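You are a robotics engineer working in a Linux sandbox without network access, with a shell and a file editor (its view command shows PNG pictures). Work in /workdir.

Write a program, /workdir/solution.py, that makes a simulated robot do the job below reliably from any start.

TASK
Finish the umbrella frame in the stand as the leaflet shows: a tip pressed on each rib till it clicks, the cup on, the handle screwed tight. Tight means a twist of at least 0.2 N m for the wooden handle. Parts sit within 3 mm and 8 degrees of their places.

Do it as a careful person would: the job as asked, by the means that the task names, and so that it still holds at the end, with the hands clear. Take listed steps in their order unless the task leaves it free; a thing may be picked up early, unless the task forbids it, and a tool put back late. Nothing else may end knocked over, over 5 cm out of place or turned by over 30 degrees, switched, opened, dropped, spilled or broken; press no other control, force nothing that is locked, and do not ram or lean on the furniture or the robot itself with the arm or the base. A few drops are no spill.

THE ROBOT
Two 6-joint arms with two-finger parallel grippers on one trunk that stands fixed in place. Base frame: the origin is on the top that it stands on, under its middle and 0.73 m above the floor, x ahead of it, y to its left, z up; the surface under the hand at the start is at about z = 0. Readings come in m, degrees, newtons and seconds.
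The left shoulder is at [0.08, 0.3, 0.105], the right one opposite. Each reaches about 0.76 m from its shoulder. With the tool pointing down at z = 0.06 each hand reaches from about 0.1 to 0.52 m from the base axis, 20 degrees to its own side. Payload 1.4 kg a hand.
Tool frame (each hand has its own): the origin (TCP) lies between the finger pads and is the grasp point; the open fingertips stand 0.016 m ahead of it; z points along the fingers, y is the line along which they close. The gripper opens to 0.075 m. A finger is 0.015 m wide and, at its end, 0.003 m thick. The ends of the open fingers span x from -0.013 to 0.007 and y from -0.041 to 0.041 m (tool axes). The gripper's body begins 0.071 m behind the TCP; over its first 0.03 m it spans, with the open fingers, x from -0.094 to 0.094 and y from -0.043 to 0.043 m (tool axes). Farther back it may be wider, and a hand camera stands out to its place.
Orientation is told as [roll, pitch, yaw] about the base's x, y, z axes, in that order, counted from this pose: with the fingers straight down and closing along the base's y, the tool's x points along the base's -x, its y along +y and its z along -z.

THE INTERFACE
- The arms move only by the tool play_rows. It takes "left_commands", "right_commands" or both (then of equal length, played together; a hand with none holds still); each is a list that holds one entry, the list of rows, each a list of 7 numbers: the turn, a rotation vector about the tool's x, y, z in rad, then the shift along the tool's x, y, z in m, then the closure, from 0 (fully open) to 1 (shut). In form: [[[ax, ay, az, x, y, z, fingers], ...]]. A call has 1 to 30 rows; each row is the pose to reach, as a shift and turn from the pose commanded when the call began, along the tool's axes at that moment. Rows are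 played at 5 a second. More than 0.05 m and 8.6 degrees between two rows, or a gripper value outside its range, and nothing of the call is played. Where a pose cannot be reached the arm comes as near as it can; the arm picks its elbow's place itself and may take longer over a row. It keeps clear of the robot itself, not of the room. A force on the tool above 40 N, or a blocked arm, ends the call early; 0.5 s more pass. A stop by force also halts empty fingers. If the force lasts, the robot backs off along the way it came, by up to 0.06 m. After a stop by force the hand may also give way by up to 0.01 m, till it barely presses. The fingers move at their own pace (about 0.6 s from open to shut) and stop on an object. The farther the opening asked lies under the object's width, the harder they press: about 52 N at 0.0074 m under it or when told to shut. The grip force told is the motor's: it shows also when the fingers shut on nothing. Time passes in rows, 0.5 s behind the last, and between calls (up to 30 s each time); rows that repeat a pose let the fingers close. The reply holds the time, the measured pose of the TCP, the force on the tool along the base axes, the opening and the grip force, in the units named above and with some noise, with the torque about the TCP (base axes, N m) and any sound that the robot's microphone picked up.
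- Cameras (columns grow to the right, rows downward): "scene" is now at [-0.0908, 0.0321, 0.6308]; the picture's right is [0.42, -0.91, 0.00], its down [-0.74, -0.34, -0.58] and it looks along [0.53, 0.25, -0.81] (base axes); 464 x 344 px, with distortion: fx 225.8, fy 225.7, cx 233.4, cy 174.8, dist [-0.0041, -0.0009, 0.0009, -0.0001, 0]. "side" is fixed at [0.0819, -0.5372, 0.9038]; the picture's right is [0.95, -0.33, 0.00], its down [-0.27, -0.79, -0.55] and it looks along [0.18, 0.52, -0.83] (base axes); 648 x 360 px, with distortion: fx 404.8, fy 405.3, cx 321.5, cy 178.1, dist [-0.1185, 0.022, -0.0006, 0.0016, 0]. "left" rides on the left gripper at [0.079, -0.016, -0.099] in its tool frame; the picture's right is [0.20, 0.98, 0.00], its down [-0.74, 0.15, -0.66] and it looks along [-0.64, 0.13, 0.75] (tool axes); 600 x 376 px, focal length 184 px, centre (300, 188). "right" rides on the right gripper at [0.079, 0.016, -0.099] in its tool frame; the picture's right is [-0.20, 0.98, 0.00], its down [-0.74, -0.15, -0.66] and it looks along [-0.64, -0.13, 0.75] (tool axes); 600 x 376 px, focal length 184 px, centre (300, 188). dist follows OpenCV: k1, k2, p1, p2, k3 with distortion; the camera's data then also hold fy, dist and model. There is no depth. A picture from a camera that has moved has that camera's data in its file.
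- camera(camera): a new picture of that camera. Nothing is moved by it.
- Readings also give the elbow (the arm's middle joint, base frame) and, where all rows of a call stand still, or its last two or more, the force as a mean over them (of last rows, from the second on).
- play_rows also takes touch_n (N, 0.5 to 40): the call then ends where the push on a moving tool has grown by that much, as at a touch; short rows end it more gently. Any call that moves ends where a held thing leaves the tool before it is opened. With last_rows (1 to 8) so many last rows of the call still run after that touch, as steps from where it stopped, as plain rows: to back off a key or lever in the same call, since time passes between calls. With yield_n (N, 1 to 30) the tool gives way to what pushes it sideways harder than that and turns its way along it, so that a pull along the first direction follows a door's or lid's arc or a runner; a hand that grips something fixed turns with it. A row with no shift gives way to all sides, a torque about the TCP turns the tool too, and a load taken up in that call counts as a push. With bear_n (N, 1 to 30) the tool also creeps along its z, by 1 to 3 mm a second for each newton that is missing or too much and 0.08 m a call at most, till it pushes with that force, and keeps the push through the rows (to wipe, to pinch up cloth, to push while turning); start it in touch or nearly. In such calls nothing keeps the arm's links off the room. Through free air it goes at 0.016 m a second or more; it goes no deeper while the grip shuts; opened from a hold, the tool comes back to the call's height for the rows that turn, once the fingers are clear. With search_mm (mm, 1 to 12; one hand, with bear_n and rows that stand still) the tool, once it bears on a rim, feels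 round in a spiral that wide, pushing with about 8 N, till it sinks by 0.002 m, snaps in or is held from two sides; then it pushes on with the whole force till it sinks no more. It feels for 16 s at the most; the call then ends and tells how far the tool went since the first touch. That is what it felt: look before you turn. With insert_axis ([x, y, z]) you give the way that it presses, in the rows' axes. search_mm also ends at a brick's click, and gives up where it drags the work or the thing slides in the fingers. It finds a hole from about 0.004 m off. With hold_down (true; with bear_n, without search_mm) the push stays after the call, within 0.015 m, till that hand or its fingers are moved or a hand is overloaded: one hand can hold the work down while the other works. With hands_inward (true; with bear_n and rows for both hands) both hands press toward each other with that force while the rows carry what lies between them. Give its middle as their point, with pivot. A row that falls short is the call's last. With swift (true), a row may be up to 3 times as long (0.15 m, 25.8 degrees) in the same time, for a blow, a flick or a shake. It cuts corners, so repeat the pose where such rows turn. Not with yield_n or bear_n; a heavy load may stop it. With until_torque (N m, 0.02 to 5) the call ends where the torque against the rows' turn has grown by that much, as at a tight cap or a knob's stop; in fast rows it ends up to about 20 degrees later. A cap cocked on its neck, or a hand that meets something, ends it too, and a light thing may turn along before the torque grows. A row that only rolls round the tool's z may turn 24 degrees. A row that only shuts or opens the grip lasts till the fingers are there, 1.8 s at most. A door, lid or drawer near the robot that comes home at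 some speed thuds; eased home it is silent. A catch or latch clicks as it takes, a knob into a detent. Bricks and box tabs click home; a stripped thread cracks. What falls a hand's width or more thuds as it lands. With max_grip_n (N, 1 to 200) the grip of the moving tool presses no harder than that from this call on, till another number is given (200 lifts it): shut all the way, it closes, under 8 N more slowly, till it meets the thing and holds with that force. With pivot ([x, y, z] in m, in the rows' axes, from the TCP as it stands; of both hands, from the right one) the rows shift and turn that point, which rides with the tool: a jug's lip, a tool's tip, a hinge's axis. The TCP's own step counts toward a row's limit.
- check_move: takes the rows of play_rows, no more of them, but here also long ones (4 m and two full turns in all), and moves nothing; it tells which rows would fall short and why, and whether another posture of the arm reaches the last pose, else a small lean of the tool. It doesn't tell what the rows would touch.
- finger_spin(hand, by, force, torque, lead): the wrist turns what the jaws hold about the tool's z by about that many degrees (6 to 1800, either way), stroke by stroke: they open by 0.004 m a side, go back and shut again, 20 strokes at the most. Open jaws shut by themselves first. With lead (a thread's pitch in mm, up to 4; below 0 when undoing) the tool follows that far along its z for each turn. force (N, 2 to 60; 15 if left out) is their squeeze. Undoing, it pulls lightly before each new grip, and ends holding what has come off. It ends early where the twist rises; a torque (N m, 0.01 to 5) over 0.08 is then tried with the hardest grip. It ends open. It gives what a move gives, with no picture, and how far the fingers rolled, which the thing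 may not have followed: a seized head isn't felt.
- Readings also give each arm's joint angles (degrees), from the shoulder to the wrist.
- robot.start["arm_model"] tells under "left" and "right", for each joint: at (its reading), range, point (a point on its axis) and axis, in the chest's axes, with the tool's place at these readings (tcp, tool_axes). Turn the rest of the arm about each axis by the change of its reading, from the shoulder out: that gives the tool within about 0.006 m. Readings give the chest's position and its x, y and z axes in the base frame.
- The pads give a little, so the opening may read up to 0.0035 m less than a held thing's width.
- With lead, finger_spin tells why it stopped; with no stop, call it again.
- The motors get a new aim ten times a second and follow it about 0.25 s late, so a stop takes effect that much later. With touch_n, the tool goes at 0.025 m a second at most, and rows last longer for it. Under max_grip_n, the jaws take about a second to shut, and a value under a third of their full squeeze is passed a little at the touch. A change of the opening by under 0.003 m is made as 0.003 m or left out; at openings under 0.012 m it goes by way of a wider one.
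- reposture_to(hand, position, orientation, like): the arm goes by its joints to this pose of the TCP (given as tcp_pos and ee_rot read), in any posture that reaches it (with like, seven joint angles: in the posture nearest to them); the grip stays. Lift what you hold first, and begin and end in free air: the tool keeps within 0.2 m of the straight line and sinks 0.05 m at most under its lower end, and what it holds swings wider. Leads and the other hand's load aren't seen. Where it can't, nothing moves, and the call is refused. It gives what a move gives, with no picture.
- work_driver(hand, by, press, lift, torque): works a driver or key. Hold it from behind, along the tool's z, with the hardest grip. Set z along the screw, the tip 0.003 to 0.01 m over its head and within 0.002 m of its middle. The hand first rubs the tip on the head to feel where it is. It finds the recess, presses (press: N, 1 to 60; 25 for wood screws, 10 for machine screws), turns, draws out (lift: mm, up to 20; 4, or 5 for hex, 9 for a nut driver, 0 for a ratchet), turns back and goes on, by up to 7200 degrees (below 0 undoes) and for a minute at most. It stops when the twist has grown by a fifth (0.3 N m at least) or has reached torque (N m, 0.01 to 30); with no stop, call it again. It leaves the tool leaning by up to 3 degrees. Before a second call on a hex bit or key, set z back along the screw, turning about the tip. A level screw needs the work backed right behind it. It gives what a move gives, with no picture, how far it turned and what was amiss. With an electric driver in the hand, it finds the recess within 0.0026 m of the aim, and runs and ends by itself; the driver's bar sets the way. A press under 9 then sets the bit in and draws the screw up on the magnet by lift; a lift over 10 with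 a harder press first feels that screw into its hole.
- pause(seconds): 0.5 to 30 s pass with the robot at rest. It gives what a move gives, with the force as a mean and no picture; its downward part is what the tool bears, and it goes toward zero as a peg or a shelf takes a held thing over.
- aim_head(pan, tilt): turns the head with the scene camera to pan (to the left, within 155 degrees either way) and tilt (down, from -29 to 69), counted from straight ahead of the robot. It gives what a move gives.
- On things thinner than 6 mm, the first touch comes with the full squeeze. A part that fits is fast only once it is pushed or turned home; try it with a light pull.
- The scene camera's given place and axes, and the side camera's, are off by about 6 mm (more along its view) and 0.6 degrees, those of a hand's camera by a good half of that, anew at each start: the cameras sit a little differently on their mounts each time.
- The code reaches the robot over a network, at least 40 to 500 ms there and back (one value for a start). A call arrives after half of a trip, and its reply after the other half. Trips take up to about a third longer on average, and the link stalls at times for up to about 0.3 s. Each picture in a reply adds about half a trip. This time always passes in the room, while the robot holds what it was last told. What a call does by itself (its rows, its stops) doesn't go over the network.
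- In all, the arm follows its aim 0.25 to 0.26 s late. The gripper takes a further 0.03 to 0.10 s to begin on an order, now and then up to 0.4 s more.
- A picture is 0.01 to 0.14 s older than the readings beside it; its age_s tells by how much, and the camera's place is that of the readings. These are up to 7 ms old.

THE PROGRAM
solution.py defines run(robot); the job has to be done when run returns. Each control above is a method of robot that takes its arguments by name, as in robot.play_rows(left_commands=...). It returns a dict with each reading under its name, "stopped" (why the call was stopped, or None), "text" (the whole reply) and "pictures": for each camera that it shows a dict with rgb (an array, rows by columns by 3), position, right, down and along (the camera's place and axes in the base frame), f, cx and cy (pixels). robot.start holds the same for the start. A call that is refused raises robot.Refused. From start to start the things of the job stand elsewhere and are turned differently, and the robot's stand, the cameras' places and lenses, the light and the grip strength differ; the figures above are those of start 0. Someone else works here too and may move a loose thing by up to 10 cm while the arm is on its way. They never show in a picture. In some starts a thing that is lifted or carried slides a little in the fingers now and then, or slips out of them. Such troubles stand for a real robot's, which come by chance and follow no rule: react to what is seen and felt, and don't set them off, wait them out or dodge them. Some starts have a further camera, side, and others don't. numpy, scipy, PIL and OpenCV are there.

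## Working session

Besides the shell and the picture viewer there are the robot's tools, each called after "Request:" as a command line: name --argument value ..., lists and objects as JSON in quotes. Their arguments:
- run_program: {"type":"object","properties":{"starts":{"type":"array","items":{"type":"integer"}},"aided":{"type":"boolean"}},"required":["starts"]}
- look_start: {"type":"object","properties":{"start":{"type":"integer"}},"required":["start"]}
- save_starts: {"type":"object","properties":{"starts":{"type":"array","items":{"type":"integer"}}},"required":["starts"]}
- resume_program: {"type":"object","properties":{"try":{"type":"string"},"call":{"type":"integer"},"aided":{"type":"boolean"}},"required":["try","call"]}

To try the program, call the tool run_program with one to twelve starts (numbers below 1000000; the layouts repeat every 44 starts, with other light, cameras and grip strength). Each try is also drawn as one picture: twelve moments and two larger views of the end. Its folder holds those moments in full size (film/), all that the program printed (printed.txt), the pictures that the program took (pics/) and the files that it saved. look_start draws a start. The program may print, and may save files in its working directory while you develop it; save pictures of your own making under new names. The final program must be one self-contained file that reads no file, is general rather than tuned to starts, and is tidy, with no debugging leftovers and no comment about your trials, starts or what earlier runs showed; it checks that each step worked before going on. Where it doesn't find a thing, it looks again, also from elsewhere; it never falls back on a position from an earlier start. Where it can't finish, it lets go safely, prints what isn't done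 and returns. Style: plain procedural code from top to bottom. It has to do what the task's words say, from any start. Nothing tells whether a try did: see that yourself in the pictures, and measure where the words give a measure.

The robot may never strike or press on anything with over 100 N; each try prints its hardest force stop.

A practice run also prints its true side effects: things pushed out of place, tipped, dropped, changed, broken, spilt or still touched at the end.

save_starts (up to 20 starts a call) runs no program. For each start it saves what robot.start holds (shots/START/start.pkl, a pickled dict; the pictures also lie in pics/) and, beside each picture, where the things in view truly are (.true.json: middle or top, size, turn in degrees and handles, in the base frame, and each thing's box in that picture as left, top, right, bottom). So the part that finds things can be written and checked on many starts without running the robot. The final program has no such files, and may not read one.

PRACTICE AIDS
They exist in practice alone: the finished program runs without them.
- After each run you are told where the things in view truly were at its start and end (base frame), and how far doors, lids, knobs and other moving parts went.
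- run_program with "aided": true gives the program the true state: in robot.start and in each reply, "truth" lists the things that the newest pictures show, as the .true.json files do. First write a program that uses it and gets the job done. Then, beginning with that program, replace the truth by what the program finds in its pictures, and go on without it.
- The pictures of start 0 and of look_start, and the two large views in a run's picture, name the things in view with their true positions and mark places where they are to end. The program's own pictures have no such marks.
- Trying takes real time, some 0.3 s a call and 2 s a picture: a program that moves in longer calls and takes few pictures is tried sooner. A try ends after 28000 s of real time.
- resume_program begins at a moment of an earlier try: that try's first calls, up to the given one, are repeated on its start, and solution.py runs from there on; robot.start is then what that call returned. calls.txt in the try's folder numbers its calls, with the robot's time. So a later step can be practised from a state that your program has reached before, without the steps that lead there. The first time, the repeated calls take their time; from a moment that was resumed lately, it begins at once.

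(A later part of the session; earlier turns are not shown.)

```bash
cd /workdir && cat src/60_plan.py src/65_pick.py
```

```text
# ---------------------------------------------------------------- choosing grasps and poses

PAD_POINT, JAW = np.array([-0.001, 0.0, 0.006]), np.array([0.0, 1.0, 0.0])
APPROACH, HOVER = 0.04, 0.016
# Turn of the jaws from square across a part, and the share of its grip's height at which they take it.
# The usual hold comes first; the last ones take it by its ends or by its shank, which serves only to lay it elsewhere.
HOLDS = [(skew, 1.0) for skew in (0, -13, 13, -27, 27, -40, 40, -54, 54, 66, 78, 90, 102, 114)] + [(skew, 0.3) for skew in (0, -27, 27)]
# Shift of the part on the pads, spare opening, clearance of the fingers and merit: from a roomy grasp to a tight one.
GRASPS = ((0.0, 0.02, 0.004, 1.0), (0.0, 0.012, 0.003, 0.8), (0.0, 0.008, 0.0015, 0.5), (0.003, 0.006, 0.0008, 0.25),
          (0.0, 0.0045, 0.0002, 0.12), (0.0045, 0.006, -0.0005, 0.05))


def comfort(side, q, opening, room, held=None, fingers=True):
    """How far a pose is from obstacles and from the joints' ends: 1 at best, under 0 where it can't be taken."""
    free = (slack(q) - 3 * DEG) / (15 * DEG)
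    return free if free < 0 else min(1.0, free, (clearance(side, q, opening, room, held, fingers) - 0.003) / 0.012)


def is_standing(part):
    return part["axis"][2] > 0.75


def grasp_axes(part, skew):
    """Tool axes for taking a part, each with how much it is to be preferred; skew turns the jaws from square across it."""
    axis = part["axis"]
    if abs(axis[2]) > 0.75:
        tilt = turn_onto(UP, axis * np.sign(axis[2]))
        return [(tilt @ rz(yaw * DEG) @ rx(skew * DEG) @ tool_axes(0, lean * DEG), 1 - abs(lean - 28) / 150)
                for yaw in range(0, 360, 15) for lean in (-30, -15, 0, 18, 28, 40) if abs(skew) < 20]
    tilt = turn_onto(heading(yaw_of(axis)), axis) if abs(skew) > 60 else np.eye(3)
    return [(tilt @ rz(yaw_of(axis) + flip + skew * DEG) @ rx(roll * DEG) @ tool_axes(0, lean * DEG), 1 - abs(lean + 5) / 150 - abs(roll) / 50)
            for flip in (0, math.pi) for lean in range(-35, 46, 10) for roll in ((0, -12, 12, -24, 24) if abs(skew) < 20 else (0,))]


def grasp_with(part, share, R, room):
    """The pose with these axes that has the part between the pads and the fingers clear of what is under and around it."""
    by_ends = abs(part["axis"] @ R[:, 1]) > 0.9
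    for pad, spare, margin, merit in GRASPS:
        p = (middle_of(part) if by_ends else point_of(part, share * SHAPES[part["kind"]]["grip"][0])) - R @ (PAD_POINT + [pad, 0, 0])
        x, y, z, r = part_balls(in_tool(part, p, R)).T
        between = (x - r < 0.007) & (x + r > -0.015) & (z - r < 0.016)
        low, high = (y - r)[between].min(), (y + r)[between].max()
        p, opening = p + R[:, 1] * (low + high) / 2, min(high - low + spare, WIDEST)
        balls = np.vstack([fingers_at(p, R, opening), fingers_at(p, R, high - low - 0.002)])
        rise = (support_under(balls[:, :3], balls[:, 3] + margin) + balls[:, 3] - balls[:, 2]).max()
        x, _, z = PAD_POINT + [pad, 0, 0] - R[2] * max(rise, 0)
        balls[:, 2] += max(rise, 0)
        if z < 0.0135 and z - 0.0175 < x < 0.0045 and min(gap(balls, room), apart(balls, BODY)) > margin:
            return dict(p=p + UP * max(rise, 0), R=R, opening=opening, touches=rise > -0.001, merit=merit)
    return None


def picks(part, holds=HOLDS[:1]):
    """The ways in which the arms can pick a part up."""
    around, room, found = obstacles(part, floor=False), obstacles(part), []
    for skew, share, R, liking in [(*hold, *axes) for hold in holds for axes in grasp_axes(part, hold[0])]:
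        sides = [side for side in SIGN if slack(joints_for(side, grip_point(part), R)) > 0 and (share == 1 or not is_standing(part))]
        grasp = sides and grasp_with(part, share, R, around)
        for side in sides if grasp else ():
            low = comfort(side, joints_for(side, grasp["p"], R), grasp["opening"], room, fingers=False)
            for back in (UP, unit(UP * 0.3 - R[:, 2])) if low > 0 else ():
                high = comfort(side, joints_for(side, grasp["p"] + back * APPROACH, R), grasp["opening"], room)
                if high > 0 and gap(fingers_at(grasp["p"] + back * 0.015, R, grasp["opening"]), around) > 0:
                    failures = sum(s == side and norm(p - grasp["p"]) < 0.015 and norm(rotvec(axes.T @ R)) < 17 * DEG
                                   for s, p, axes in WORLD["failed"])
                    merit = liking * (1 - abs(math.sin(2 * skew * DEG)) * 0.6) * (0.1 + min(low, high, grasp["merit"])) * 0.3 ** failures
                    found.append(dict(grasp, part=part, side=side, back=back, skew=skew if share == 1 else 90, merit=merit))
                    break
    return found


def lean_of(held):
    """How far the tool leans when it holds this part upright."""
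    return math.atan2(-held["axis"][0], -held["axis"][2])


def over(held, target, yaw, height):
    """The tool pose that holds a part upright on a target's axis, its lower end at this height."""
    R = tool_axes(yaw, lean_of(held))
    R = turn_onto(R @ held["axis"], UP) @ R
    return top_of(target) * [1, 1, 0] + UP * height - R @ held["base"], R


def installs(side, held, target):
    """The headings under which an arm can put what it holds onto a target, with their merits, the best first."""
    shape, room, found = SHAPES[held["kind"]], obstacles(target), []
    for yaw in np.radians(np.arange(0, 360, 12)):
        low, high = (joints_for(side, *over(held, target, yaw, z)) for z in (shape["seat"], top_of(target)[2] + APPROACH))
        if min(slack(low), slack(high)) > 0:
            merit = min(comfort(side, q, shape["grip"][1] + 0.012, room) for q in (low, high))
            if merit > 0 and held["kind"] == "tip":
                pressed = bearing(side, low, grip_point(held), -26 * UP)
                merit = min(merit, 0.5 + slack(pressed) / (20 * DEG), 0.5 + apart(arm_balls(side, pressed, 0.0)[:HAND_BALLS + 8], BODY) / 0.04)
            if merit > 0:
                found.append((merit + 0.2 * min(slack(low), 0.6) - 0.1 * abs(low[4] - math.pi / 2) * min(merit, 1), yaw))
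    return sorted(found, reverse=True)


def install_merit(side, held, target):
    """The best merit of installing a part that is held about like this."""
    step = round(lean_of(held) / (10 * DEG))
    key = (side, held["kind"], step, target, len(WORLD["tipped"]))
    if key not in WORLD["installs"]:
        axis = tool_axes(0, step * 10 * DEG)[2]
        typical = dict(held, axis=axis, base=PAD_POINT + [0, 0, 0.003] - axis * SHAPES[held["kind"]]["grip"][0])
        WORLD["installs"][key] = max([0.0] + [merit for merit, _ in installs(side, typical, target)])
    return WORLD["installs"][key]


def open_targets(kind):
    """Where a part may go next: the first four tips go on neighbouring ribs."""
    if kind != "tip":
        return ["stud"]
    done = WORLD["tipped"]
    return [k for k in range(8) if k not in done and (not 0 < len(done) < 4 or {(k - 1) % 8, (k + 1) % 8} & done)]


def hardness(target):
    """How hard it would be to put the tips that lie on the table onto a rib; they are held from the side."""
    held = dict(kind="tip", axis=tool_axes(0, 80 * DEG)[2])
    ease = [install_merit("left" if part["base"][1] > -0.05 else "right", held, target) for part in WORLD["parts"]
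            if part["kind"] == "tip" and not is_standing(part) and target != "stud"]
    return 1 - float(np.minimum(ease, 1).mean()) if ease else 0.0


def direct_merit(pick):
    """How good a pick is for taking its part straight to the frame; 0 where that can't be done."""
    held = in_tool(pick["part"], pick["p"], pick["R"])
    return (abs(pick["skew"]) < 20) * pick["merit"] * min(1.0, max(install_merit(pick["side"], held, target) for target in open_targets(held["kind"])))


def choose(parts):
    """The best pick among these parts: one that leads straight to the frame if there is a fair one, and standing parts first."""
    found = []
    for part in parts:
        for holds in (HOLDS[:1], HOLDS[1:]):
            options = [dict(pick, value=max(direct_merit(pick), 0.2 * pick["merit"])) for pick in picks(part, holds)]
            found += options
            if any(pick["value"] > 0.5 for pick in options):
                break
    return max(found, default=None, key=lambda pick: pick["value"] * (1 + 3 * is_standing(pick["part"])) * min(1.0, pick["part"]["score"] / 0.4) ** 4)


def pushes(part):
    """Ways to push a part into the open with the shut fingers: merit, arm, tool axes, first and last place, the best first."""
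    room, balls, middle, ways, found = obstacles(part), part_balls(part), middle_of(part), [], []
    floor = float(support_under(balls[:, :3]).min())
    for way in map(heading, np.arange(12) * math.pi / 6):
        course = middle * [1, 1, 0] + np.outer((0.015, 0.03, 0.045, 0.06), way) + UP * (floor + 0.005)
        if gap(np.c_[course, np.full(4, 0.002)], room) > 0:
            above = np.array([[*course[-1, :2], 0.06, 0.0]])
            reach = min(norm(course[-1] - arm_base(side)) for side in SIGN)
            ways.append((min(gap(above, room), apart(above, BODY)) / 0.06 - 4 * abs(reach - 0.33) + 0.2 * RANDOM.random(), way))
    for yaw, lean, spin in itertools.product(np.radians(np.arange(0, 360, 20)), (0, 0.4, 0.75, 1.0), np.arange(4) * math.pi / 2):
        R = tool_axes(yaw, lean) @ rz(spin)
        fingers = fingers_at(0 * UP, R, 0.0)
        lowest = fingers[(fingers[:, 2] - fingers[:, 3]).argmin()]
        at = middle * [1, 1, 0] - lowest[:3] + UP * (floor + lowest[3] + 0.002)
        sides = [side for side in SIGN if slack(joints_for(side, at, R)) > 0]
        for openness, way in ways if sides else ():
            first = next(p for p in at - np.outer(np.arange(0.008, 0.2, 0.003), way) if apart(fingers + np.r_[p, 0], balls) > 0.004)
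            stops = [first + UP * APPROACH, first, first + way * 0.025, first + way * 0.05]
            for side in sides if min(gap(fingers + np.r_[p, 0], room) for p in stops) > 0.001 else ():
                merit = min(comfort(side, joints_for(side, p, R), 0.0, room, fingers=False) for p in stops)
                if merit > 0:
                    found.append((openness + 0.5 * merit - 0.3 * lean - 10 * norm(first - at), side, R, first, stops[-1]))
    return sorted(found, key=lambda f: -f[0])


def set_downs(side, held, picked):
    """Tool poses that lay the held part on a free spot of the table about as it was picked, with their merits, the best first."""
    axis, room, found = picked @ held["axis"], obstacles(), []
    top = axis if axis[2] > 0.75 else unit(np.cross(axis, picked[:, 1] if abs(held["axis"][1]) < 0.9 else np.cross(UP, axis)))
    level = turn_onto(top * np.sign(top[2]), UP) @ picked
    for tried in range(900):
        if tried == 600 and found:
            break
        spot = np.array([RANDOM.uniform(0.12, 0.55), RANDOM.uniform(-0.42, 0.42), 0.0])
        R = rz(RANDOM.uniform(0, 2 * math.pi)) @ (level if tried < 600 else picked)
        if support_under(spot, 0.055) == 0 and gap(np.array([[*spot[:2], 0.06, 0.05]]), room) > 0:
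            p = spot - R @ middle_of(held) + UP * resting(held["kind"], R @ held["axis"], spot[None])[0]
            merit = min(comfort(side, joints_for(side, p + UP * z, R), 0.05, room, fingers=False) for z in (0.005, APPROACH))
            if merit > 0.2:
                found.append((merit - 0.5 * norm(spot - tool(side)[0]), p, R))
    found = sorted(found, key=lambda f: -f[0])[:40]
    return sorted(((0.1 * merit + max([0.0, *map(direct_merit, picks(in_world(held, p, R)))]), p, R) for merit, p, R in found), key=lambda f: -f[0])


def watch_merit(side, q, target, points):
    """How well this arm's camera would see points of what the other hand holds, across that hand's own view."""
    view = dict(view_from(side, q, joints_now(OTHER[side])), target=target)
    eye, (p, R) = view["p"], tool(OTHER[side])
    cross = norm(np.cross(unit((points[0] - eye) * [1, 1, 0]), unit((points[0] - p - R @ ARM[OTHER[side]]["mount"][0]) * [1, 1, 0])))
    stand = visible(view, stand_sites(eye - WORLD["stand"])[::4, :3] + WORLD["stand"] + unit(eye - WORLD["stand"]) * 0.02).mean()
    return visible(view, points).mean() ** 2 * min(1.0, stand / 0.6) ** 2 * (0.3 + 0.7 * cross) * 0.16 / max(norm(points[0] - eye), 0.16)


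def watch_poses(side, target, points):
    """Joint values from which an arm can watch these points and leaves the other room to press, with their merits, the best first."""
    other, here = OTHER[side], joints_now(side)
    solids, balls = obstacles(arm=other)
    pressing = [arm_balls(other, bearing(other, joints_now(other), 0 * UP, -force * UP), 0.0)[:HAND_BALLS + 2] for force in (0, 7, 14)]
    room, found = (solids, np.vstack([balls, np.vstack(pressing) + [0, 0, -0.015, 0.008]])), []
    if ARM[side]["opening"] == WIDEST and clearance(side, here, WIDEST, room) > 0.01:
        found.append((1.2 * watch_merit(side, here, target, points), here))
    for bearing_to, far, rise, aside, lean in itertools.product(np.radians(np.arange(0, 360, 20)), (0.15, 0.19, 0.24), (0.2, 0.5),
                                                                (-0.6, 0, 0.6), (0.55, 0.85)):
        R = tool_axes(bearing_to + aside, lean)
        eye = points[0] - far * (math.cos(rise) * heading(bearing_to) - math.sin(rise) * UP)
        q = joints_for(side, eye - R @ ARM[side]["mount"][0], R)
        if slack(q) > 5 * DEG and clearance(side, q, WIDEST, room) > 0.014:
            found.append((watch_merit(side, q, target, points), q))
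    return sorted(found, key=lambda f: -f[0])


# ---------------------------------------------------------------- picking up and setting down

def still_held(side):
    """Whether the fingers hold anything; if not, the part counts as lost."""
    if ARM[side]["held"] and LINK["reply"][side + "_grip_width"] < 0.003:
        log("   LOST", side, mm(tool(side)[0]))  #dbg
        ARM[side]["held"], WORLD["lost"] = None, tool(side)[0]
        calibrate(side)
    return ARM[side]["held"] is not None


def look_again(side, part, reach, level=None):
    """A part's place across the line of sight, or on a known level, as the hand that is to take it sees it; None if it isn't there."""
    view = look(side)
    axes = turn_onto(UP, middle_of(part) - view["p"])
    across = level_grid((-reach, -reach), (reach * 1.01, reach * 1.01), 0.001).reshape(-1, 3) @ axes.T
    found, scores = track([view], [part], across, (0.002, 0.002, 0.02, 0.1))
    sight, clear = unit(grip_point(found) - view["p"]), scores[0] > 0.08 and shows(view, found) > 0.2
    beyond = sight @ (grip_point(found) - grip_point(part)) if level is None or sight[2] > -0.5 else (grip_point(found)[2] - level) / sight[2]
    found["base"] = found["base"] - beyond * sight
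    log("      again", show(found), np.round(scores, 2), "moved", mm(grip_point(found) - grip_point(part)))  #dbg
    return found if clear else None


def touch_down(side, height):
    """Lowers the tool to where it should touch, and on in steps that outweigh the joints' friction till it rests; then eases the push."""
    step, push = 0.002 + 0.03 * norm(tool(side)[0] - arm_base(side)) ** 2, 0.0
    for down in (max(tool(side)[0][2] - height, 0.0) + 0.004, step, step, step):
        before = tool(side)[0][2]
        if not creep(side, -UP * down):
            return False
        sunk = before - tool(side)[0][2]
        push += down - sunk
        log("      touch", mm(down), mm(sunk), LINK["reply"][side + "_wrist_force"])  #dbg
        if sunk < 0.25 * down or tool(side)[0][2] < height - 0.012:
            break
    return creep(side, UP * 0.85 * max(push, 0.001))


def come_down(side, p, R, back, floor=None):
    """Lowers the tool onto a place; where it is to touch the table with its origin at a floor height, that corrects the arm's offsets."""
    if not (slide(side, p + back * 0.024, R) and settle(side, p + back * 0.012, R, 0.001, 4, back)):
        return False
    if floor is None or back[2] < 1:
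        if not creep(side, p - tool(side)[0]):
            return False
    if floor is not None:
        if not touch_down(side, p[2]):
            return False
        log("      come down", True, mm(tool(side)[0] - [*p[:2], floor]), LINK["reply"][side + "_wrist_force"])  #dbg
        if tool(side)[0][2] - floor < 0.008:
            ARM[side]["cal"][8] -= tool(side)[0][2] - floor
    return True


def close_on(pick):
    """Brings the fingers round a part, checks by a picture that it is between the pads, and shuts them; returns what they hold."""
    side, R, offset = pick["side"], pick["R"], pick["p"] - grip_point(pick["part"])
    floor, level = (pick["p"][2], grip_point(pick["part"])[2]) if pick["touches"] else (None, None)
    part = look_again(side, pick["part"], 0.01)
    for allowed in np.array([0.0025, 0.003, 0.004]) * (1 if pick["part"]["kind"] == "tip" else 1.5):
        part = part and come_down(side, grip_point(part) + offset, R, pick["back"], floor) and look_again(side, part, 0.006, level)
        if not part:
            break
        miss = (tool(side)[0] - offset - grip_point(part)) @ R
        log("      between: miss", mm(miss))  #dbg
        if max(math.hypot(miss[0], miss[2]), abs(miss[1])) < allowed:
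            held = dict(squared(in_tool(part, *tool(side))), trust=0.3 if is_standing(part) else 0.2)
            return held if grip(side, 0.0, max_grip_n=20 if part["kind"] == "cup" else 200) > 0.004 else None
        slide(side, tool(side)[0] + pick["back"] * 0.018, R)
    return None


def turned(held, turn):
    """A part turned about where it is gripped."""
    axis = rot(turn) @ held["axis"]
    return dict(held, axis=axis, base=grip_point(held) - axis * SHAPES[held["kind"]]["grip"][0])


def squared(held):
    """A part as the shut pads set it: in their middle and square to them, or for a tip on its round end only a little more so."""
    skew = math.asin(held["axis"][1])
    if abs(skew) > 64 * DEG:
        return held
    held = turned(held, unit(np.cross(JAW, held["axis"])) * skew * (0.3 if held["kind"] == "tip" else 0.9))
    return dict(held, base=held["base"] - JAW * grip_point(held))


def pick_up(pick):
    """Takes a part and lifts it; tells whether the hand then holds it."""
    side, arm = pick["side"], ARM[pick["side"]]
    start, low = (joints_for(side, pick["p"] + pick["back"] * far, pick["R"]) for far in (APPROACH, 0))
    if not travel(side, start, pick["opening"], [low]):
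        return False
    arm["held"], arm["picked"] = close_on(pick), pick
    if arm["held"]:
        WORLD["parts"] = [part for part in WORLD["parts"] if part is not pick["part"]]
    elif arm["opening"] == 0:
        grip(side, pick["opening"])
    p, R = tool(side)
    if p[2] < pick["p"][2] + 0.01:
        slide(side, p + UP * 0.014, R)
    slide(side, pick["p"] + pick["back"] * APPROACH, R)
    calibrate(side)
    return still_held(side)


def set_down(side):
    """Lays the held part on a free spot of the table and lets go; tells whether the hand is then empty."""
    arm = ARM[side]
    for merit, p, R in set_downs(side, arm["held"], arm["picked"]["R"])[:6]:
        log("   SET DOWN", side, round(merit, 2), mm(p))  #dbg
        if travel(side, joints_for(side, p + UP * APPROACH, R), then=[joints_for(side, p, R)]) and still_held(side):
            slide(side, p + UP * 0.012, R)
            touch_down(side, p[2])
            if still_held(side):
                WORLD["parts"].append(dict(in_world(arm["held"], p, R), score=0.7))
                arm["held"] = None
                grip(side, min(WIDEST, LINK["reply"][side + "_grip_width"] + 0.012))
                slide(side, p + UP * APPROACH, R)
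        if not still_held(side):
            return True
    return False


def nudge(part):
    """Pushes a part that the fingers can't get round a little way into the open; tells whether that was done."""
    for merit, side, R, first, last in pushes(part)[:6]:
        log("NUDGE", show(part), side, round(merit, 2), mm(last - first))  #dbg
        if travel(side, joints_for(side, first + UP * APPROACH, R), 0.0, [joints_for(side, p, R) for p in (first, last)]):
            if come_down(side, first - UP * 0.002, R, UP, first[2] - 0.002) and slide(side, last, R, step=0.005):
                part["base"] = part["base"] + 0.8 * (last - first)
            slide(side, tool(side)[0] + UP * APPROACH, R)
            calibrate(side)
            return True
    return False
```

```bash
cd /workdir && cat src/70_fit.py src/80_screw.py src/90_run.py
```

```text
# ---------------------------------------------------------------- putting parts on the frame

def watch(side, target, elsewhere=False):
    """Brings this arm's camera to where it sees the lower end of what the other hand holds."""
    part = in_world(ARM[OTHER[side]]["held"], *tool(OTHER[side]))
    points = np.array([point_of(part, h) - UP * drop for h in (0.001, 0.007) for drop in (0.012, 0.006)])
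    options = [(merit, q, norm(true_pose(side, q)[0] - tool(side)[0])) for merit, q in watch_poses(side, target, points)]
    options = [(merit, q, far) for merit, q, far in options if far > 0.05 or not elsewhere]
    log("   watch", side, [round(float(o[0]), 2) for o in options[:3]], len(options))  #dbg
    return any(far < 0.001 or travel(side, q, WIDEST, make_room=False) for merit, q, far in options[:4])


def measure_held(side, target, afresh):
    """Measures with both hands' cameras, against the stand, where the held part is; tells whether both saw it.
    Its axis is measured only afresh, and changed the less the more it is trusted."""
    own, other, held = look_at_stand(side), look_at_stand(OTHER[side]), ARM[side]["held"]
    if not other:
        return False
    for view in filter(None, (own, other) if afresh else ()):
        learn_from(view)
    own = own or look(side)
    p, R = own["tool"]
    hand = {side: (p, R, LINK["reply"][side + "_grip_width"])}
    views = [dict(view, target=target, hands=view["hands"] | hand) for view in (own, other)]
    turns, reach, tilt = [0 * JAW], 0.004, 0.03
    if afresh:
        turns += [JAW * a * DEG for a in (-32, -24, -16, -8, 8, 16, 24, 32)] + [np.cross(JAW, held["axis"]) * a * DEG for a in (-10, 10)]
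        reach, tilt = 0.007, 0.025 if held["trust"] > 0.25 else 0.1
    shifts = level_grid((-reach, -reach), (reach * 1.01, reach * 1.01), 0.001).reshape(-1, 3)[:, [0, 2, 1]] @ R.T
    part, scores = track(views, [in_world(turned(held, turn), p, R) for turn in turns], shifts, (0.004, 0.004, tilt, tilt), held["trust"])
    log("   held", mm(part["base"] - top_of(target)), part["axis"], np.round(scores, 2), "in tool", mm(grip_point(in_tool(part, *tool(side)))), round(lean_of(in_tool(part, *tool(side))) / DEG), "| true", truth_error(part))  #dbg
    if scores[0] < 0.06 or scores[1] < 0.12:
        return False
    seen, entry = in_tool(part, *tool(side)), SHAPES[part["kind"]]["mouth"] + 0.003
    axis = (seen if afresh else held)["axis"]
    held.update(axis=axis, base=point_of(seen, entry) - entry * axis)
    return True


def hover(side):
    """Brings the held part over one of its open places; returns that place and the hand's heading, or None."""
    held = ARM[side]["held"]
    options = [(min(merit, 0.7) + 0.1 * merit + 0.5 * hardness(target), target, yaw) for target in open_targets(held["kind"])
               for merit, yaw in installs(side, held, target)[:3]]
    for merit, target, yaw in sorted(options, key=lambda option: -option[0])[:5]:
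        top = top_of(target)[2]
        high, low = (joints_for(side, *over(held, target, yaw, z)) for z in (top + APPROACH, SHAPES[held["kind"]]["seat"]))
        log("   hover", side, target, round(merit, 2), "yaw", round(yaw / DEG), "lean", round(lean_of(held) / DEG), np.round(np.degrees(high)))  #dbg
        arrived = travel(side, high, then=[low]) and slide(side, *over(held, target, yaw, top + HOVER), step=0.006)
        if not still_held(side):
            break
        if arrived:
            return target, yaw
    return None


def line_up(side, target, yaw):
    """Sets the held part upright just over its place, as the cameras confirm; tells whether that worked."""
    held, top, afresh = ARM[side]["held"], top_of(target), True
    shape = SHAPES[held["kind"]]
    for attempt in range(8):
        if not measure_held(side, target, afresh):
            afresh = True
            if attempt > 4 or not still_held(side) or not watch(OTHER[side], target, elsewhere=attempt > 0):
                return False
            continue
        part = in_world(held, *tool(side))
        miss, upright = point_of(part, shape["mouth"]) - top, part["axis"][2] > math.cos(3 * DEG)
        if norm(miss[:2]) < 0.0006 + 0.0001 * attempt and 0 < miss[2] < 0.008 and upright:
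            return True
        p, R = over(held, target, yaw, top[2] + 0.0045 - shape["mouth"])
        if comfort(side, joints_for(side, *over(held, target, yaw, shape["seat"])), 0.0, obstacles(target)) < -0.1:
            return False
        if not ((upright or slide(side, p + UP * 0.012, R)) and settle(side, p, R, 0.0005)):
            return False
        afresh = part["axis"][2] < math.cos(10 * DEG)
    return False


def height_of(side):
    return in_world(ARM[side]["held"], *tool(side))["base"][2]


def bear_down(side, line, force, sway=0.0):
    """Pushes the held part with a force down the vertical through a tool pose, swaying it to all sides with another."""
    held, (p, R) = ARM[side]["held"], line
    q = joints_for(side, np.r_[p[:2], tool(side)[0][2]], R)
    aside = [sway * heading(k * math.pi / 6) for k in range(14 if sway else 0)] + [0 * UP] * 3
    points = [bearing(side, q, grip_point(held), push - force * UP) for push in aside]
    if force > 10 and not is_parked(OTHER[side]) and not reachable(side, through(side, points)):
        ease_off(side)
        park(OTHER[side])
    play(side, through(side, points, step=0.02, turn=5 * DEG))
    part = in_world(held, *tool(side))  #dbg
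    log("      bear", force, sway, mm(part["base"] - [*(p + R @ held["base"])[:2], 0]), LINK["reply"].get(side + "_mean force"), LINK["reply"][side + "_grip_width"], "| true", truth_error(part))  #dbg


def rise(side):
    p, R = tool(side)
    slide(side, p + UP * 0.028, R, step=0.008)


def seen_below(side, target, height):
    """Whether the cameras see the held part on its rib or the stud, with its lower end under a height."""
    if not (still_held(side) and measure_held(side, target, False)):
        return False
    part = in_world(ARM[side]["held"], *tool(side))
    return part["base"][2] < height and norm((point_of(part, SHAPES[part["kind"]]["mouth"] + 0.002) - top_of(target))[:2]) < 0.0022


def slip_on(side, target, yaw):
    """Lowers the held part over the end of its rib or the stud; tells whether it has caught."""
    kind = ARM[side]["held"]["kind"]
    for attempt in range(4):
        if not line_up(side, target, yaw):
            return False
        line, aim = tool(side), height_of(side)
        while aim > SHAPES[kind]["caught"] - 0.008 and height_of(side) - aim < 0.005 and creep(side, -UP * 0.006):
            aim -= 0.006
        for force in (4, 8) if kind == "tip" else ():
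            bear_down(side, line, force)
        if seen_below(side, target, SHAPES[kind]["caught"]):
            return True
        log("   NOT CAUGHT")  #dbg
        ease_off(side)
        rise(side)
        if not still_held(side):
            break
        ARM[side]["held"]["trust"] /= 3
        if attempt:
            watch(OTHER[side], target, elsewhere=True)
    return False


def press_home(side, target):
    """Presses the held tip down its rib, harder and harder till it clicks or is seen to be home; tells whether it is."""
    line, LINK["heard"] = tool(side), ""
    for force, sway in ((18, 0), (20, 4), (24, 5), (29, 6)):
        bear_down(side, line, force, sway)
        astray = norm((tool(side)[0] - line[0])[:2]) > 0.009
        ease_off(side)
        if "snap" in LINK["heard"] or "click" in LINK["heard"] or seen_below(side, target, SHAPES["tip"]["seat"] + 0.0015):
            return True
        if astray or not still_held(side):
            break
    return False


def sits(view, kind, target):
    """How far above its seat a view shows a part on the frame, and how clearly."""
    shifts = np.outer(np.arange(-0.002, 0.014, 0.001), UP)
    part, scores = track([dict(view, target=target)], [seated(kind, target)], shifts, (0.0004, 0.003, 0.02, 0.02))
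    log("   sits", view["camera"], kind, target, mm(part["base"] - seated(kind, target)["base"]), np.round(scores, 2), "| true", truth_error(part))  #dbg
    return part["base"][2] - SHAPES[kind]["seat"], scores[0]


def fit(side, target, yaw):
    """Puts the held part on the frame and lets go; tells whether it is there."""
    kind = ARM[side]["held"]["kind"]
    for attempt in range(3):
        if not slip_on(side, target, yaw):
            return False
        if kind != "tip" or press_home(side, target):
            break
        rise(side)
        if not still_held(side) or attempt == 2:
            return False
        ARM[side]["held"]["trust"] /= 3
    ease_off(side)
    ARM[side]["held"] = None
    grip(side, SHAPES[kind]["grip"][1] + 0.018)
    rise(side)
    views = (look_at_stand(each) for each in (OTHER[side], side))
    if not any(sits(view, kind, target)[1] > 0.2 for view in views if view):
        WORLD["lost"] = top_of(target)
        return False
    if kind == "tip":
        WORLD["tipped"].add(target)
    else:
        WORLD["on stud"].append(kind)
    return True


# ---------------------------------------------------------------- screwing the handle tight

# The torque readings include up to 0.15 N m of the joints' friction, so they have to show well over the 0.2 N m asked for.
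TIGHT, TIGHT_ENOUGH = 0.46, 0.36


def round_handle(side, lean, yaws):
    """Joint values that keep the pads on either side of the handle under these headings of the hand."""
    axis = tool_axes(0, lean)[2]
    held = dict(kind="handle", axis=axis, base=PAD_POINT / 2 - axis * SHAPES["handle"]["grip"][0])
    return [joints_for(side, *over(held, "stud", yaw, SHAPES["handle"]["seat"] + 0.004)) for yaw in yaws]


def stroke_plans():
    """Arm, lean and first and last heading for turning the handle, the best first: a long stroke with a steep hand."""
    room, plans = obstacles("stud"), []
    for side, lean in itertools.product(SIGN, np.radians([30, 35, 40, 45, 55, 65, 75])):
        yaws = yaw_of(WORLD["stand"] - arm_base(side)) + np.radians(np.arange(50, -51, -5))
        free = [comfort(side, q, WIDEST, room) > 0.2 for q in round_handle(side, lean, yaws)]
        runs = [[yaw for yaw, _ in run] for is_free, run in itertools.groupby(zip(yaws, free), lambda pair: pair[1]) if is_free]
        plans += [(run[0] - run[-1] - 1.5 * lean, side, lean, run[0], run[-1]) for run in runs if len(run) > 6]
    return [plan[1:] for plan in sorted(plans, reverse=True)]


def swing(side, lean, start, end, **options):
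    """Swings the hand round the handle from one heading to another; tells whether it got there."""
    points = led(side, round_handle(side, lean, np.linspace(start, end, 2 + int(abs(end - start) / (7 * DEG)))))[1::2]
    return play(side, through(side, points + points[-1:]), **options)


def stroke(side, lean, start, end):
    """Turns the handle clockwise, in small steps once it resists; tells the greatest twist that was felt, or None for empty fingers."""
    if grip(side, 0.0, max_grip_n=30) < 0.02:
        return None
    yaw = end if swing(side, lean, start, end, until_torque=0.15) else end + angle_between(tool(side)[1][:, 1], heading(end + math.pi / 2))
    twist = LINK["reply"][side + "_moment"][2]
    log("   stroke", round((start - yaw) / DEG), twist, LINK["reply"][side + "_grip_width"], truth("handle", UP))  #dbg
    while yaw > end + 3 * DEG and twist < TIGHT and swing(side, lean, yaw, yaw - 3 * DEG, max_grip_n=200):
        yaw, twist = yaw - 3 * DEG, max(twist, LINK["reply"][side + "_moment"][2])
        log("      step", LINK["reply"][side + "_moment"], truth("handle", UP))  #dbg
    ease_off(side)
    grip(side, 0.056)
    anchor(side)
    swing(side, lean, yaw, start)
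    return twist


def screw_tight():
    """Screws the handle down stroke by stroke; tells whether it is tight."""
    for side, lean, start, end in stroke_plans()[:6]:
        log("SCREW", side, round(lean / DEG), round(start / DEG), round(end / DEG))  #dbg
        middle = (start + end) / 2
        sweep = round_handle(side, lean, (middle, start, middle, end))
        p, R = true_pose(side, sweep[0])
        away = p - 0.04 * heading(middle) - UP * 0.005
        if not (park(OTHER[side]) and slack(joints_for(side, away, R)) > 0 and travel(side, joints_for(side, away, R), WIDEST, sweep)):
            continue
        twists = []
        if slide(side, p, R) and swing(side, lean, middle, start):
            while len(twists) * (start - end) < 7 * 2 * math.pi and not is_tight(twists):
                twist = stroke(side, lean, start, end)
                if twist is None:
                    break
                twists.append(twist)
        grip(side, WIDEST)
        swing(side, lean, start, middle)
        slide(side, away, R)
        view = look_at_stand(side)
        if is_tight(twists) and (not view or sits(view, "handle", "stud")[0] < 0.0025):
            print("Handle tightened; the twist read %.2f N m." % max(twists))
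            return True
    return False


def is_tight(twists):
    """Whether the last stroke reached the full twist, or the last two enough of it before the pads slipped."""
    return bool(twists) and twists[-1] >= TIGHT or len(twists) > 1 and min(twists[-2:]) >= TIGHT_ENOUGH


# ---------------------------------------------------------------- the job

def fetch(kind):
    """Gets a part of this kind into a hand; returns that hand, or None."""
    misses = 0
    for attempt in range(16):
        if "lost" in WORLD or all(part["kind"] != kind for part in WORLD["parts"]):
            if not search(kind, WORLD.pop("lost", None)):
                return None
        parts = [part for part in WORLD["parts"] if part["kind"] == kind]
        plan = choose(parts) or dict(part=parts[attempt % len(parts)], side=None, value=0.0)
        log("PLAN", show(plan["part"]), plan["side"], "value %.2f" % plan["value"])  #dbg
        part = inspect(plan["part"], plan["side"])
        pick = part and choose([part])
        on_peg = part and kind == "tip" and is_standing(part)
        if part and not on_peg and (not pick or misses > 2) and nudge(part):
            misses = 0
        elif pick and (pick["value"] > 0.5 * plan["value"] or attempt % 3 == 2):
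            log("PICK", show(pick["part"]), pick["side"], "merit %.2f direct %.2f" % (pick["merit"], direct_merit(pick)), "skew", pick["skew"], "lean", round(lean_of(in_tool(pick["part"], pick["p"], pick["R"])) / DEG), "open", mm(pick["opening"]), "back", pick["back"][2] == 1)  #dbg
            if pick_up(pick):
                return pick["side"]
            WORLD["failed"].append((pick["side"], pick["p"], pick["R"]))
            misses += 1
    return None


def mount(kind):
    """Fetches a part of this kind and fits it on the frame; tells whether that worked."""
    for attempt in range(6):
        side = fetch(kind)
        if side is None:
            return False
        for _ in range(2):
            place = still_held(side) and abs(ARM[side]["picked"]["skew"]) < 45 and hover(side)
            if place and watch(OTHER[side], place[0]) and fit(side, *place):
                log("=== MOUNTED", kind, place[0])  #dbg
                return True
        if still_held(side) and not set_down(side):
            return False
    return False


def let_go():
    """Lays down whatever is still in a hand and takes both arms out of the way."""
    for side in SIGN:
        if still_held(side):
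            set_down(side)
    for side in (*SIGN, *SIGN):
        if "leaflet" in WORLD:
            park(side)


def assemble():
    """Does the leaflet's steps in their order; returns what is left undone."""
    if not get_ready():
        return "everything, as the stand wasn't made out"
    while len(WORLD["tipped"]) < COUNT["tip"]:
        if not mount("tip"):
            return "%d of the tips, the cup and the handle" % (COUNT["tip"] - len(WORLD["tipped"]))
    if not mount("cup"):
        return "the cup and the handle"
    if not mount("handle"):
        return "the handle"
    return None if screw_tight() else "screwing the handle tight"


def run(robot):
    begin(robot)
    try:
        undone = assemble()
        print("Not done: %s." % undone if undone else "The frame is finished.")
    except Exception:  #dbg
        import traceback; log(traceback.format_exc()); print("CRASH")  #dbg
    finally:
        let_go()
        dump()  #dbg
```

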